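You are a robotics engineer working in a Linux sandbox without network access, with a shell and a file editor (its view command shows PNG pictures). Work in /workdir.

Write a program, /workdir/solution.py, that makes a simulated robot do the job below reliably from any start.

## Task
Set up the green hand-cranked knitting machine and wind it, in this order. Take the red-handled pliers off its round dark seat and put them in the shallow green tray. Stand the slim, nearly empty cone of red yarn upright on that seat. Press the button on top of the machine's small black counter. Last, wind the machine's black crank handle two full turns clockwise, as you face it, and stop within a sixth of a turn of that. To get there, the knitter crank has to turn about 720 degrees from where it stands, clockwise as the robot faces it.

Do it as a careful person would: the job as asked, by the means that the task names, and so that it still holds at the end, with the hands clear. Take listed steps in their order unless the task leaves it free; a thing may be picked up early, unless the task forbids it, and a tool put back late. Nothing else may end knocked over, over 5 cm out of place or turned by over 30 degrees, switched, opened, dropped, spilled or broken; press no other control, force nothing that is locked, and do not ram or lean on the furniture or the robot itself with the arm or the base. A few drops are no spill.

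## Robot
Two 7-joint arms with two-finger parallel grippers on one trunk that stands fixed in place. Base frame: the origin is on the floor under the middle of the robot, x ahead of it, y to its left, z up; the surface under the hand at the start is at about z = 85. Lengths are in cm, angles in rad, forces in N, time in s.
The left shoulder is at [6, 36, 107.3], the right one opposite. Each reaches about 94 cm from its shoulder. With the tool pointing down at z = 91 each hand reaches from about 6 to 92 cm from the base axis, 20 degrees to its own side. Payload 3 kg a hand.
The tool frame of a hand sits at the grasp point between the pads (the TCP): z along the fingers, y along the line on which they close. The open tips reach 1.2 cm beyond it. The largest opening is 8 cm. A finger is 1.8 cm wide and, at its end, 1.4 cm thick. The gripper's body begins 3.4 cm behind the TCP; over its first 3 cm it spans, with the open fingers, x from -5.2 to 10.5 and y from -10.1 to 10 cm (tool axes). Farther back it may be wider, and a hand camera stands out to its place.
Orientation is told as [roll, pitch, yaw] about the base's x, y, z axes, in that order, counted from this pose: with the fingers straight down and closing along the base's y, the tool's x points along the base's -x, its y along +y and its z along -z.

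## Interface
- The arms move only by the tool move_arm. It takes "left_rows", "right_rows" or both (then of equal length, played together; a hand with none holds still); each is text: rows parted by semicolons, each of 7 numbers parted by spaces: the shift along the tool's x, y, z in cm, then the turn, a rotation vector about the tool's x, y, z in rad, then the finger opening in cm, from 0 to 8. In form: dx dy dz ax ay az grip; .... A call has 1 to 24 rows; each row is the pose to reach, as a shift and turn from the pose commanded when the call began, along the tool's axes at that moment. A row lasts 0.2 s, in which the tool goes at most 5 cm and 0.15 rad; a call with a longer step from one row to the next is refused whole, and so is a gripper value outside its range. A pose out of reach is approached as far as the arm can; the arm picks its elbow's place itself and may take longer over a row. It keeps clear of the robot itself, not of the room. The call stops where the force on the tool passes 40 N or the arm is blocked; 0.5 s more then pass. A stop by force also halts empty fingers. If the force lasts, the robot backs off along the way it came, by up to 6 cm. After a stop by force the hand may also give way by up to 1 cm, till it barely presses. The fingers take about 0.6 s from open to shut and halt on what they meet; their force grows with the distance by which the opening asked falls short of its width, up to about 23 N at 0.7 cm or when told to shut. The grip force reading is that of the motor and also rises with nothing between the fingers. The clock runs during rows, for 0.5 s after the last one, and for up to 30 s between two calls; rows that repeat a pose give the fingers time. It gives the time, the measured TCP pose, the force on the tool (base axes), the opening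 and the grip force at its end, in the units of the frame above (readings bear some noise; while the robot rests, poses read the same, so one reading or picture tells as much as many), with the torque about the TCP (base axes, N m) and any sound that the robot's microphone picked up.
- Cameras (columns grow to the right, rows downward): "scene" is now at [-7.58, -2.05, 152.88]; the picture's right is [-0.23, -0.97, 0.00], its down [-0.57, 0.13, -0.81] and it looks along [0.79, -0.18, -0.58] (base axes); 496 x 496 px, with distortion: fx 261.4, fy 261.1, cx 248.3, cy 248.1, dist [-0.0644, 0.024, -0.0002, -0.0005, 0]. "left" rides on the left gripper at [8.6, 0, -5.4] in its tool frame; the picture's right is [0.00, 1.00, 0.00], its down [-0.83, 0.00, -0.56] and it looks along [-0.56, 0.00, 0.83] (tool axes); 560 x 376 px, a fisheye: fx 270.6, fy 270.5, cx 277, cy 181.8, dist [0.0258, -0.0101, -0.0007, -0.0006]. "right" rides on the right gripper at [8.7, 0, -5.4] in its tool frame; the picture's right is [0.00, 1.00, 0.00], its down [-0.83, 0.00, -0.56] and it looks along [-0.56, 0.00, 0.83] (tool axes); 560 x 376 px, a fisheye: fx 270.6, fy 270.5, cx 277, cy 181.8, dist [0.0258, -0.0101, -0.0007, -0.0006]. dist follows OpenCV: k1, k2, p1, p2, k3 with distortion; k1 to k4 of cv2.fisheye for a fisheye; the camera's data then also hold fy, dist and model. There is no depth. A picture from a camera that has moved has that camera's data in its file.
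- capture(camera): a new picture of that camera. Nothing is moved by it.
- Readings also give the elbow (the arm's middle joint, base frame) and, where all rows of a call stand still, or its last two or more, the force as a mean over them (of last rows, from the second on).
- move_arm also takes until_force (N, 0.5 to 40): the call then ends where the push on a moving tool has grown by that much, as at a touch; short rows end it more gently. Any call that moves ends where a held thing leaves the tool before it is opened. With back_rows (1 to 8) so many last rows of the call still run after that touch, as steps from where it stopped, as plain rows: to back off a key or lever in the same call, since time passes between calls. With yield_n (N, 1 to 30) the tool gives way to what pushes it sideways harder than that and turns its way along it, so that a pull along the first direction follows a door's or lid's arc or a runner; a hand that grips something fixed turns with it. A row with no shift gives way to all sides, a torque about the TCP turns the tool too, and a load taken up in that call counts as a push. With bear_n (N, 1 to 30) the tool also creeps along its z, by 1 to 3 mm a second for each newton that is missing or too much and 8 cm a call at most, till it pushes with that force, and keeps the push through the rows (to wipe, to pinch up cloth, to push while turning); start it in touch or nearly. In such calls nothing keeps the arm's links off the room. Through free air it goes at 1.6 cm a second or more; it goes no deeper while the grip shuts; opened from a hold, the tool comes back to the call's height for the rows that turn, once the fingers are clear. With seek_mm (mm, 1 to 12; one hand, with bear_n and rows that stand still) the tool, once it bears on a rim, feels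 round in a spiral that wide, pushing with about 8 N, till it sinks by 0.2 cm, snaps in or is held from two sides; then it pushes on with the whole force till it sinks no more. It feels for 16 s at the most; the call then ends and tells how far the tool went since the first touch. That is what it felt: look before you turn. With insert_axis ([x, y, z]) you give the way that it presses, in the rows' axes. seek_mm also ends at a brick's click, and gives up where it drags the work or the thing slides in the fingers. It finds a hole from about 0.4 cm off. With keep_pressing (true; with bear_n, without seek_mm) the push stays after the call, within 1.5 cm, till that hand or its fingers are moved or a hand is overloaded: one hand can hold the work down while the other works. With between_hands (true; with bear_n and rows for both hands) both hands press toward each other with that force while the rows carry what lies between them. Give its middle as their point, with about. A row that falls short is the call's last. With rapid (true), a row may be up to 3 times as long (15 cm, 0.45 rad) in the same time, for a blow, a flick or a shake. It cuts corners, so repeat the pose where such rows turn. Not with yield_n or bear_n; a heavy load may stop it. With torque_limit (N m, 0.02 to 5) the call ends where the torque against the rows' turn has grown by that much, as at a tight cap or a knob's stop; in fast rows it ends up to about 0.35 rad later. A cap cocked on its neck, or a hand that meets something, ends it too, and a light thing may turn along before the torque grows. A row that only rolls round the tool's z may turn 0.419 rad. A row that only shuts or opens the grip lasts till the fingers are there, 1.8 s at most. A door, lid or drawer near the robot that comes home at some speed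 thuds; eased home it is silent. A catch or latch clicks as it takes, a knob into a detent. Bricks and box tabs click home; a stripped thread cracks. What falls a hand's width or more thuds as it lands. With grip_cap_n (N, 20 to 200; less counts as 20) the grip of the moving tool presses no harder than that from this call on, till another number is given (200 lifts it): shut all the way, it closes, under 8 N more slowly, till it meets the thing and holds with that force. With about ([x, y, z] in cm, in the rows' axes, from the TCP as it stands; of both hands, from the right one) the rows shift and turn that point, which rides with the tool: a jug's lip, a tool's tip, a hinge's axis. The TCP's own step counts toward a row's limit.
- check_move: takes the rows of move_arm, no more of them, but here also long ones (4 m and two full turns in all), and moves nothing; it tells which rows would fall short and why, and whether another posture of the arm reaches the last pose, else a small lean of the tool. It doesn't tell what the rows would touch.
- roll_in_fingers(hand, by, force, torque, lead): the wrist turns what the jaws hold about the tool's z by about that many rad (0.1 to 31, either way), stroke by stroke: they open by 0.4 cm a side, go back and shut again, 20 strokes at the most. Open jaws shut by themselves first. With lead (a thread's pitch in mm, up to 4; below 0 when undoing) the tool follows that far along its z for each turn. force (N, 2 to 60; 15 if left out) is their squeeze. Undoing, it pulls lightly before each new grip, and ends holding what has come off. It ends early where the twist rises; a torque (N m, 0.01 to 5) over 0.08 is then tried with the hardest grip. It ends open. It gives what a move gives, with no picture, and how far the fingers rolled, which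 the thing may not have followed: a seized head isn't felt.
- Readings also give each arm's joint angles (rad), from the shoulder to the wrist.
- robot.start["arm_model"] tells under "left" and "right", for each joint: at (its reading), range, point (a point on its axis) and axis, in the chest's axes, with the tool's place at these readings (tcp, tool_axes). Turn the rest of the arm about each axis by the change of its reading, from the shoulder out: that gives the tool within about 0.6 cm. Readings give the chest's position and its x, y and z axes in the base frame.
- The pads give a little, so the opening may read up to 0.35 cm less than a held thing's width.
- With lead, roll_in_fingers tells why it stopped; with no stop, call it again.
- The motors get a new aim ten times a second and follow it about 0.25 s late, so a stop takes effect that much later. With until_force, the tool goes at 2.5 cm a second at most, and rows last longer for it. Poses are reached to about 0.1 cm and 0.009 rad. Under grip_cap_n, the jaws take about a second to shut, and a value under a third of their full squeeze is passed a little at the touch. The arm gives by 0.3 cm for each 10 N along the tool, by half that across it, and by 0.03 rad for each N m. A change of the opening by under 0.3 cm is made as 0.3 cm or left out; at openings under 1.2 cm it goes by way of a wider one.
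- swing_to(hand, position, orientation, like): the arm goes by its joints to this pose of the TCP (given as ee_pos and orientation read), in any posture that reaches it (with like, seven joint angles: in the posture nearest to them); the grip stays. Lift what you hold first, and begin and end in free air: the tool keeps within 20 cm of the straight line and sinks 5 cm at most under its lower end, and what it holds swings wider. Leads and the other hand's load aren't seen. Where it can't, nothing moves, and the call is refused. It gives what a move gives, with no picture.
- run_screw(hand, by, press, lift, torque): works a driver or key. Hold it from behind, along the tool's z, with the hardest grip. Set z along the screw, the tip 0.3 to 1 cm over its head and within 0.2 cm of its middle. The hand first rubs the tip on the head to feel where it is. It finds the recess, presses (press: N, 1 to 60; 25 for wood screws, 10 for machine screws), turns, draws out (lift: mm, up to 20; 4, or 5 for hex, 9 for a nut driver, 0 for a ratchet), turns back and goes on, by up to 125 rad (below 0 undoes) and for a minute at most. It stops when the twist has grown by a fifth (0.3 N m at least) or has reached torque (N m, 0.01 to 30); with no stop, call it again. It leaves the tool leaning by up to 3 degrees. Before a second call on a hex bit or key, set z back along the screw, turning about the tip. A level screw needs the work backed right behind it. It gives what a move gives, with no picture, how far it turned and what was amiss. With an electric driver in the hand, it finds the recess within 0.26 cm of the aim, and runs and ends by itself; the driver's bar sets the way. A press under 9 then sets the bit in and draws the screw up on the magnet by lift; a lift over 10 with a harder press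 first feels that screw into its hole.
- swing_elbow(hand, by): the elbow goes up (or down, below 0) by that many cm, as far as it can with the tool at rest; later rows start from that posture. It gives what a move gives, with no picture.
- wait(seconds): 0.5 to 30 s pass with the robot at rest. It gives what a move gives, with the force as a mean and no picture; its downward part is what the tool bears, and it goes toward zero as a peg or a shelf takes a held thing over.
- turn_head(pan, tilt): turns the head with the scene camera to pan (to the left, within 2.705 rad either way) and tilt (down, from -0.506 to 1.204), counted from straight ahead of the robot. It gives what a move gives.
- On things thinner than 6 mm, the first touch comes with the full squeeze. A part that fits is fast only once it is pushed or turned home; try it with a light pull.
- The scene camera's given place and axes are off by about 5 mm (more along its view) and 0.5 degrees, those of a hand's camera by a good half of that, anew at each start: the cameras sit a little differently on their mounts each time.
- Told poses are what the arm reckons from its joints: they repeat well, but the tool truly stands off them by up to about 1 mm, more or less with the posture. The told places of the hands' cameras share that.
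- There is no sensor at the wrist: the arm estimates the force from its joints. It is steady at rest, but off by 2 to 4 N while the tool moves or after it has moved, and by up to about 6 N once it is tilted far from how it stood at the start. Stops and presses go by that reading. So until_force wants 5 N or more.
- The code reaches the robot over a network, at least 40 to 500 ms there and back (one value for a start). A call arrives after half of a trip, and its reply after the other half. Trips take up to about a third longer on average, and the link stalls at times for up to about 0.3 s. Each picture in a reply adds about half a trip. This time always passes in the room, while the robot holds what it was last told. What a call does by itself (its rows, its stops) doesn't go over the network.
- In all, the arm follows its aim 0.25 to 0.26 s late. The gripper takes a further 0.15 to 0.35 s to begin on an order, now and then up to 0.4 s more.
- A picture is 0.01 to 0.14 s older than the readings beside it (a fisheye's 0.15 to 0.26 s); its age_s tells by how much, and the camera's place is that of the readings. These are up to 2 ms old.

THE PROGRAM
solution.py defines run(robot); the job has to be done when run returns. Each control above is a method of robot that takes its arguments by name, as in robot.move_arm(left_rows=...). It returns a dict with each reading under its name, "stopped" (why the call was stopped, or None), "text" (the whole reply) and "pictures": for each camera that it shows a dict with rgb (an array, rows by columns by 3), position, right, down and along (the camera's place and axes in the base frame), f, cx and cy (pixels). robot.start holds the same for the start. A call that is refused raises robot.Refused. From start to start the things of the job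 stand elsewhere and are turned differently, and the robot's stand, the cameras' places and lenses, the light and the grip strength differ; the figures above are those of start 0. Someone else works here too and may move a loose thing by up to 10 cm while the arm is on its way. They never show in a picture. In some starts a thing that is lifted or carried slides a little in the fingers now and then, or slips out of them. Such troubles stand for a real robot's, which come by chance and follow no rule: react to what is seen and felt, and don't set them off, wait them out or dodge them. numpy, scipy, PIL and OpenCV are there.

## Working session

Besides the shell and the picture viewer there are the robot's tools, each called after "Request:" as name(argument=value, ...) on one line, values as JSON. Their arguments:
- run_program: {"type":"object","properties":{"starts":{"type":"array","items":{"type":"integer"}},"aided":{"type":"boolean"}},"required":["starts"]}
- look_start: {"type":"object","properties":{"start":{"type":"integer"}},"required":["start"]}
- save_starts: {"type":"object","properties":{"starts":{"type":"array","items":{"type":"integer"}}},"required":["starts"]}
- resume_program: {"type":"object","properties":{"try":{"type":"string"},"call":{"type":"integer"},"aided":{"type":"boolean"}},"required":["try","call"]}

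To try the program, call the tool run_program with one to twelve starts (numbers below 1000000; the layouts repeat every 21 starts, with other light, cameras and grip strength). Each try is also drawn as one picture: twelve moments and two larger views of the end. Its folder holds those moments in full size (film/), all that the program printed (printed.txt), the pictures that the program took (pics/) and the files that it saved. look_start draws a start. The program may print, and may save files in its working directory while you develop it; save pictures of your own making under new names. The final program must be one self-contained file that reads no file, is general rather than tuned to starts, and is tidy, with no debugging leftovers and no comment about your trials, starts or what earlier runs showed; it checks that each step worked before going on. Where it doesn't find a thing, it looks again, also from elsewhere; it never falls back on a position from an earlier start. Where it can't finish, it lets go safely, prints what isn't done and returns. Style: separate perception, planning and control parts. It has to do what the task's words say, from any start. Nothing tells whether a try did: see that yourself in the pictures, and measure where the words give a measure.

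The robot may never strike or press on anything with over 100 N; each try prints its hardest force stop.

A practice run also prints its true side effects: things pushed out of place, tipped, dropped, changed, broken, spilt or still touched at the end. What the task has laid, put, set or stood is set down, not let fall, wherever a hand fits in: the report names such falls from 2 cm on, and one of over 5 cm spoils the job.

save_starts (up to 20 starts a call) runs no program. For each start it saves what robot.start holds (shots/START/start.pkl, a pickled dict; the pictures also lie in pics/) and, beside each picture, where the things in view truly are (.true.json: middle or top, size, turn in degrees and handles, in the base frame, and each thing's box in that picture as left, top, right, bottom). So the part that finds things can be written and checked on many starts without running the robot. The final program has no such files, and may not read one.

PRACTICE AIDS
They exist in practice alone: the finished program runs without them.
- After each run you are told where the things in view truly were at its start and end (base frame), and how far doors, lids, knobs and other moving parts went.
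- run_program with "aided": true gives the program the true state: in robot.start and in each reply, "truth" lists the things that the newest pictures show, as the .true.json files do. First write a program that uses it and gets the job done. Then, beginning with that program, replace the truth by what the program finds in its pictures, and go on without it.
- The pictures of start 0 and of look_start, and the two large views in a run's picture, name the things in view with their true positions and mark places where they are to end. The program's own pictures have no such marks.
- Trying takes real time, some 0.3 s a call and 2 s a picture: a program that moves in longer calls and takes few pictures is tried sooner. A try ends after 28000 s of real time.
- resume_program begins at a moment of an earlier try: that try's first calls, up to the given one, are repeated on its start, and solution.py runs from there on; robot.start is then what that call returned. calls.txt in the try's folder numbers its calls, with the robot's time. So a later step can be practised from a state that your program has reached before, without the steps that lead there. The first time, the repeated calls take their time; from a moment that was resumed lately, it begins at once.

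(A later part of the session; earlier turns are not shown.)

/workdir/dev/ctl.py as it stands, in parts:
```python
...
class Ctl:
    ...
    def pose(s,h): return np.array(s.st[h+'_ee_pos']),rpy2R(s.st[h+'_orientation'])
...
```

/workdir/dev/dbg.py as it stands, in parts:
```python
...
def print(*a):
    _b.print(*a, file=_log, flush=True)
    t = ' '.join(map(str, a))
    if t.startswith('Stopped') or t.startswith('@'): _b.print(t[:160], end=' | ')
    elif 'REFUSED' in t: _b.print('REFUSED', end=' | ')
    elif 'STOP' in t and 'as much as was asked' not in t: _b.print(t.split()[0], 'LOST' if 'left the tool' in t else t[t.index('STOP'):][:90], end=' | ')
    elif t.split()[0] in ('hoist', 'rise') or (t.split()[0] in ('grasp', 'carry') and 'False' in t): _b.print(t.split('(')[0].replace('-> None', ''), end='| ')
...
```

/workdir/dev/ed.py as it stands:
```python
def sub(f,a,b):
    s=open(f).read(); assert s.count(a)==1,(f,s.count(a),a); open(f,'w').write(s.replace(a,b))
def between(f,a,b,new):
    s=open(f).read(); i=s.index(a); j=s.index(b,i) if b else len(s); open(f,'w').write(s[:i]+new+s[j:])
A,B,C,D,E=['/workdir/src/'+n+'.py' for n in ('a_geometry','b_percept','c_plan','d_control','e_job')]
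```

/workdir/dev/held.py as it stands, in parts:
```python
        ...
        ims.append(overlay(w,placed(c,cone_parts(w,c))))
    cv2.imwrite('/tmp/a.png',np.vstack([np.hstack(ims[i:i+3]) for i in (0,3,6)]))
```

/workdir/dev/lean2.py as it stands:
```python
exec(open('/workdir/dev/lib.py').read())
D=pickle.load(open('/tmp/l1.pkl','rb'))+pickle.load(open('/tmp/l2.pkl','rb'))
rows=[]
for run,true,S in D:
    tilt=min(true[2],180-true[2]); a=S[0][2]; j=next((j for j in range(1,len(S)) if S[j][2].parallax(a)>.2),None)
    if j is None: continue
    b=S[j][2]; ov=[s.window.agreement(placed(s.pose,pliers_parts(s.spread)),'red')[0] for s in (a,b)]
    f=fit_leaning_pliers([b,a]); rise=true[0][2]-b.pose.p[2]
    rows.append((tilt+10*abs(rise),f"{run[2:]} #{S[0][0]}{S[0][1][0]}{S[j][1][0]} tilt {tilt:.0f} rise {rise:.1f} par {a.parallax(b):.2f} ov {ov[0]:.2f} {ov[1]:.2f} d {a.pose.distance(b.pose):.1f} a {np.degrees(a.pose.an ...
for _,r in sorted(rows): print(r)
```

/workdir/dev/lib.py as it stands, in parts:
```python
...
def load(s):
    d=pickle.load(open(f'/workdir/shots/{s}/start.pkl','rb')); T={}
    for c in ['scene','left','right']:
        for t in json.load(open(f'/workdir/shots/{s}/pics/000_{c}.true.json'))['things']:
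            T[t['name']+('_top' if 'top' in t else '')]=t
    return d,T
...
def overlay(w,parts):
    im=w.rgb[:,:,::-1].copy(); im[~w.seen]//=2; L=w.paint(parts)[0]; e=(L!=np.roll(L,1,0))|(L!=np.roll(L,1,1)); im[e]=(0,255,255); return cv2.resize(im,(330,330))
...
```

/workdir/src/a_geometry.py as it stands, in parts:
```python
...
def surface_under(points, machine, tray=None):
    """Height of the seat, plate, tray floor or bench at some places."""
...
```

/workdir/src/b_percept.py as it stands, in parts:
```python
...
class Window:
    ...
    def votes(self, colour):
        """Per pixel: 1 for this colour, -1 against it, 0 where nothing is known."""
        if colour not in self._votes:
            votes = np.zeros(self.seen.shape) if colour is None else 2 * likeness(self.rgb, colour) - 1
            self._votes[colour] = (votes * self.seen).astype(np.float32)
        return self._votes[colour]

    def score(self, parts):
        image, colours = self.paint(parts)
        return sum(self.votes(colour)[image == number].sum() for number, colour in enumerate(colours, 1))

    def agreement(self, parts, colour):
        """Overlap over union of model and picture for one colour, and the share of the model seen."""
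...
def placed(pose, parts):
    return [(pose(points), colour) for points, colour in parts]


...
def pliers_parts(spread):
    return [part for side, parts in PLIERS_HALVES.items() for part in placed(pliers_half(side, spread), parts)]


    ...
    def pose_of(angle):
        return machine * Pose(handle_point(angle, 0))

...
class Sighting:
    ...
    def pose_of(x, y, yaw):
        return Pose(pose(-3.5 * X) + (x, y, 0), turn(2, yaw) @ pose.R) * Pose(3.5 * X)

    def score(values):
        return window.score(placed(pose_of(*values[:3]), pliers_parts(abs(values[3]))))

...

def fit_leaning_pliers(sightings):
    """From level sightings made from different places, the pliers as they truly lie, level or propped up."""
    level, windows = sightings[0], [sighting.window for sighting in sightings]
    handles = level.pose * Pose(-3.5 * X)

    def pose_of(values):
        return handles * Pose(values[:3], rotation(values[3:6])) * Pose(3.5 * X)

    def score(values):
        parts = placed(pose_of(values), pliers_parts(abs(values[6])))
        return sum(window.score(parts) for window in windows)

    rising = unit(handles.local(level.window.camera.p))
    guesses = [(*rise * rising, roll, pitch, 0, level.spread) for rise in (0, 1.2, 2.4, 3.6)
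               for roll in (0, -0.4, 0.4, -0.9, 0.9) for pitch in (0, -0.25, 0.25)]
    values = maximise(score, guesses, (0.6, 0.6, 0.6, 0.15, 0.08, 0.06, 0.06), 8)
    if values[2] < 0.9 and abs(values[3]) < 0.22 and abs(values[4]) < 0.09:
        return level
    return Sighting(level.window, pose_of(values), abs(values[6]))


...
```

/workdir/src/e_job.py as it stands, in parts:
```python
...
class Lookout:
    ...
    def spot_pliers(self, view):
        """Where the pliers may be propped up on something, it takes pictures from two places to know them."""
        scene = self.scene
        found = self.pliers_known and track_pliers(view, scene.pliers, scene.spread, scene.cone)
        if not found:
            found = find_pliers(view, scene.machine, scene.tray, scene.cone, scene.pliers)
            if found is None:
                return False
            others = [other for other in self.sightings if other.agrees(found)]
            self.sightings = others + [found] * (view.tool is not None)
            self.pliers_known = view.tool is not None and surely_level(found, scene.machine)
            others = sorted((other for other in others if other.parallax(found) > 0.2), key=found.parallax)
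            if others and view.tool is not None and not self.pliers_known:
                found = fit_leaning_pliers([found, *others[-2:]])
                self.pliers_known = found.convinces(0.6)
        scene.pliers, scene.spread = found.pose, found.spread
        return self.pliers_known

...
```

```bash
cd /workdir && cat > /tmp/e.py <<'P'
exec(open('/workdir/dev/ed.py').read())
sub(B,"def fit_leaning_pliers(sightings):","def fit_leaning_pliers(sightings, machine, tray):")
sub(B,'''        parts = placed(pose_of(values), pliers_parts(abs(values[6])))
        return sum(window.score(parts) for window in windows)
''','''        pose = pose_of(values)
        parts, ends = placed(pose, pliers_parts(abs(values[6]))), pose([(-8, -2, 0), (-8, 2, 0), (0, 0, 0), (8, 0, 0)])
        sunk = np.maximum(surface_under(ends, machine, tray) + 0.1 - ends[:, 2], 0).sum()
        return sum(window.score(parts) for window in windows) - 1000 * sunk
''')
sub(E,"fit_leaning_pliers([found, *others[-2:]])","fit_leaning_pliers([found, *others[-2:]], scene.machine, scene.tray)")
P
python /tmp/e.py; sed -i 's/fit_leaning_pliers(\[b,a\])/fit_leaning_pliers([b,a],*S[j][3:])/' dev/lean2.py; python dev/lean2.py | grep -v "> level"; cat > /tmp/t.py <<'P'
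exec(open('/workdir/dev/lib.py').read())
D=pickle.load(open('/tmp/l1.pkl','rb'))+pickle.load(open('/tmp/l2.pkl','rb'))
S=[(s.window.agreement(placed(s.pose,pliers_parts(s.spread)),'red')[0],s) for r,t,SS in D for _,_,s,_,_ in SS if min(t[2],180-t[2])<3]
S.sort(key=lambda x:x[0]); print([round(float(x[0]),2) for x in S[:12]])
ims=[]
for _,s in S[:3]:
    ims.append(np.vstack([overlay(s.window,placed(s.pose,pliers_parts(s.spread))),cv2.resize(np.repeat((127+127*s.window.votes('red'))[...,None],3,2).astype(np.uint8),(330,330))]))
cv2.imwrite('/tmp/a.png',np.hstack(ims))
P
python /tmp/t.py
```

```text
0_start17 #85ll tilt 15 rise 0.7 par 0.32 ov 0.87 0.88 d 0.3 a 2 -> tilt 17 dz 0.1
0_start14 #193ll tilt 1 rise 3.0 par 0.27 ov 0.84 0.84 d 1.1 a 0 -> tilt 9 dz -0.7
0_start9 #114rl tilt 15 rise 1.8 par 0.33 ov 0.75 0.79 d 0.6 a 2 -> tilt 12 dz -0.8
0_start2 #160ll tilt 15 rise 1.9 par 0.55 ov 0.82 0.90 d 1.5 a 7 -> tilt 16 dz -0.4
0_start17 #124ll tilt 1 rise 3.5 par 0.35 ov 0.82 0.81 d 1.8 a 1 -> tilt 14 dz -0.3
0_start14 #105ll tilt 16 rise 2.1 par 0.24 ov 0.80 0.88 d 1.0 a 1 -> tilt 16 dz -0.4
0_start14 #120ll tilt 16 rise 2.1 par 0.37 ov 0.86 0.84 d 1.2 a 8 -> tilt 17 dz 0.2
0_start5 #182ll tilt 28 rise 1.7 par 0.44 ov 0.82 0.84 d 0.9 a 1 -> tilt 30 dz 0.7
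0_start17 #161ll tilt 29 rise 1.9 par 0.52 ov 0.79 0.87 d 1.8 a 5 -> tilt 35 dz 0.8
0_start14 #64rl tilt 22 rise 2.7 par 0.44 ov 0.82 0.83 d 2.5 a 2 -> tilt 14 dz -1.5
0_start5 #278ll tilt 38 rise 1.8 par 0.45 ov 0.73 0.73 d 1.5 a 3 -> tilt 38 dz -0.4
[0.65, 0.67, 0.67, 0.67, 0.67, 0.68, 0.68, 0.68, 0.68, 0.68, 0.68, 0.68]
```

View /tmp/a.png

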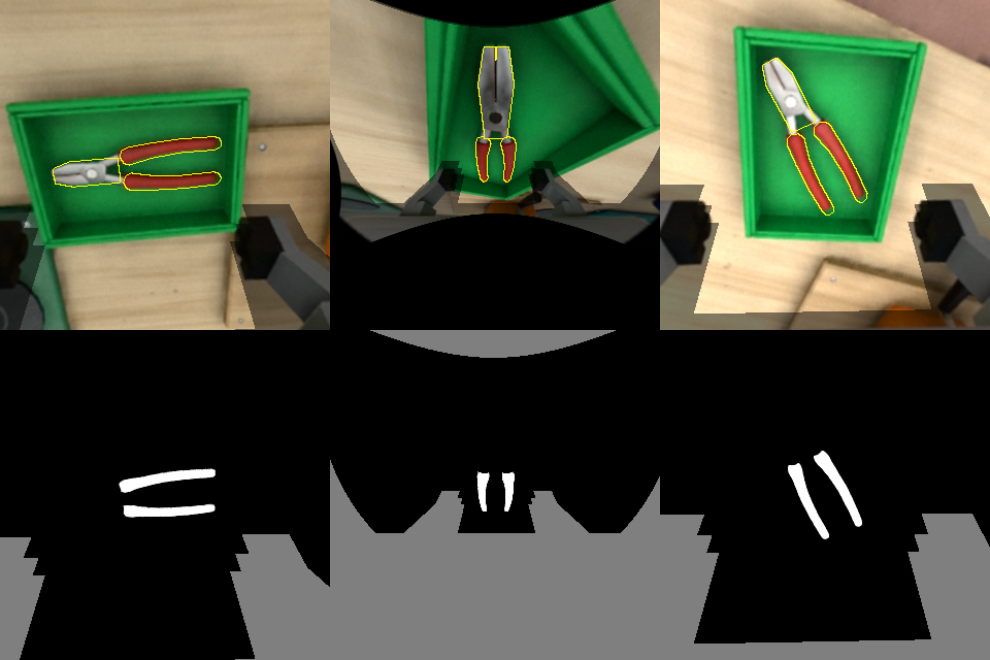

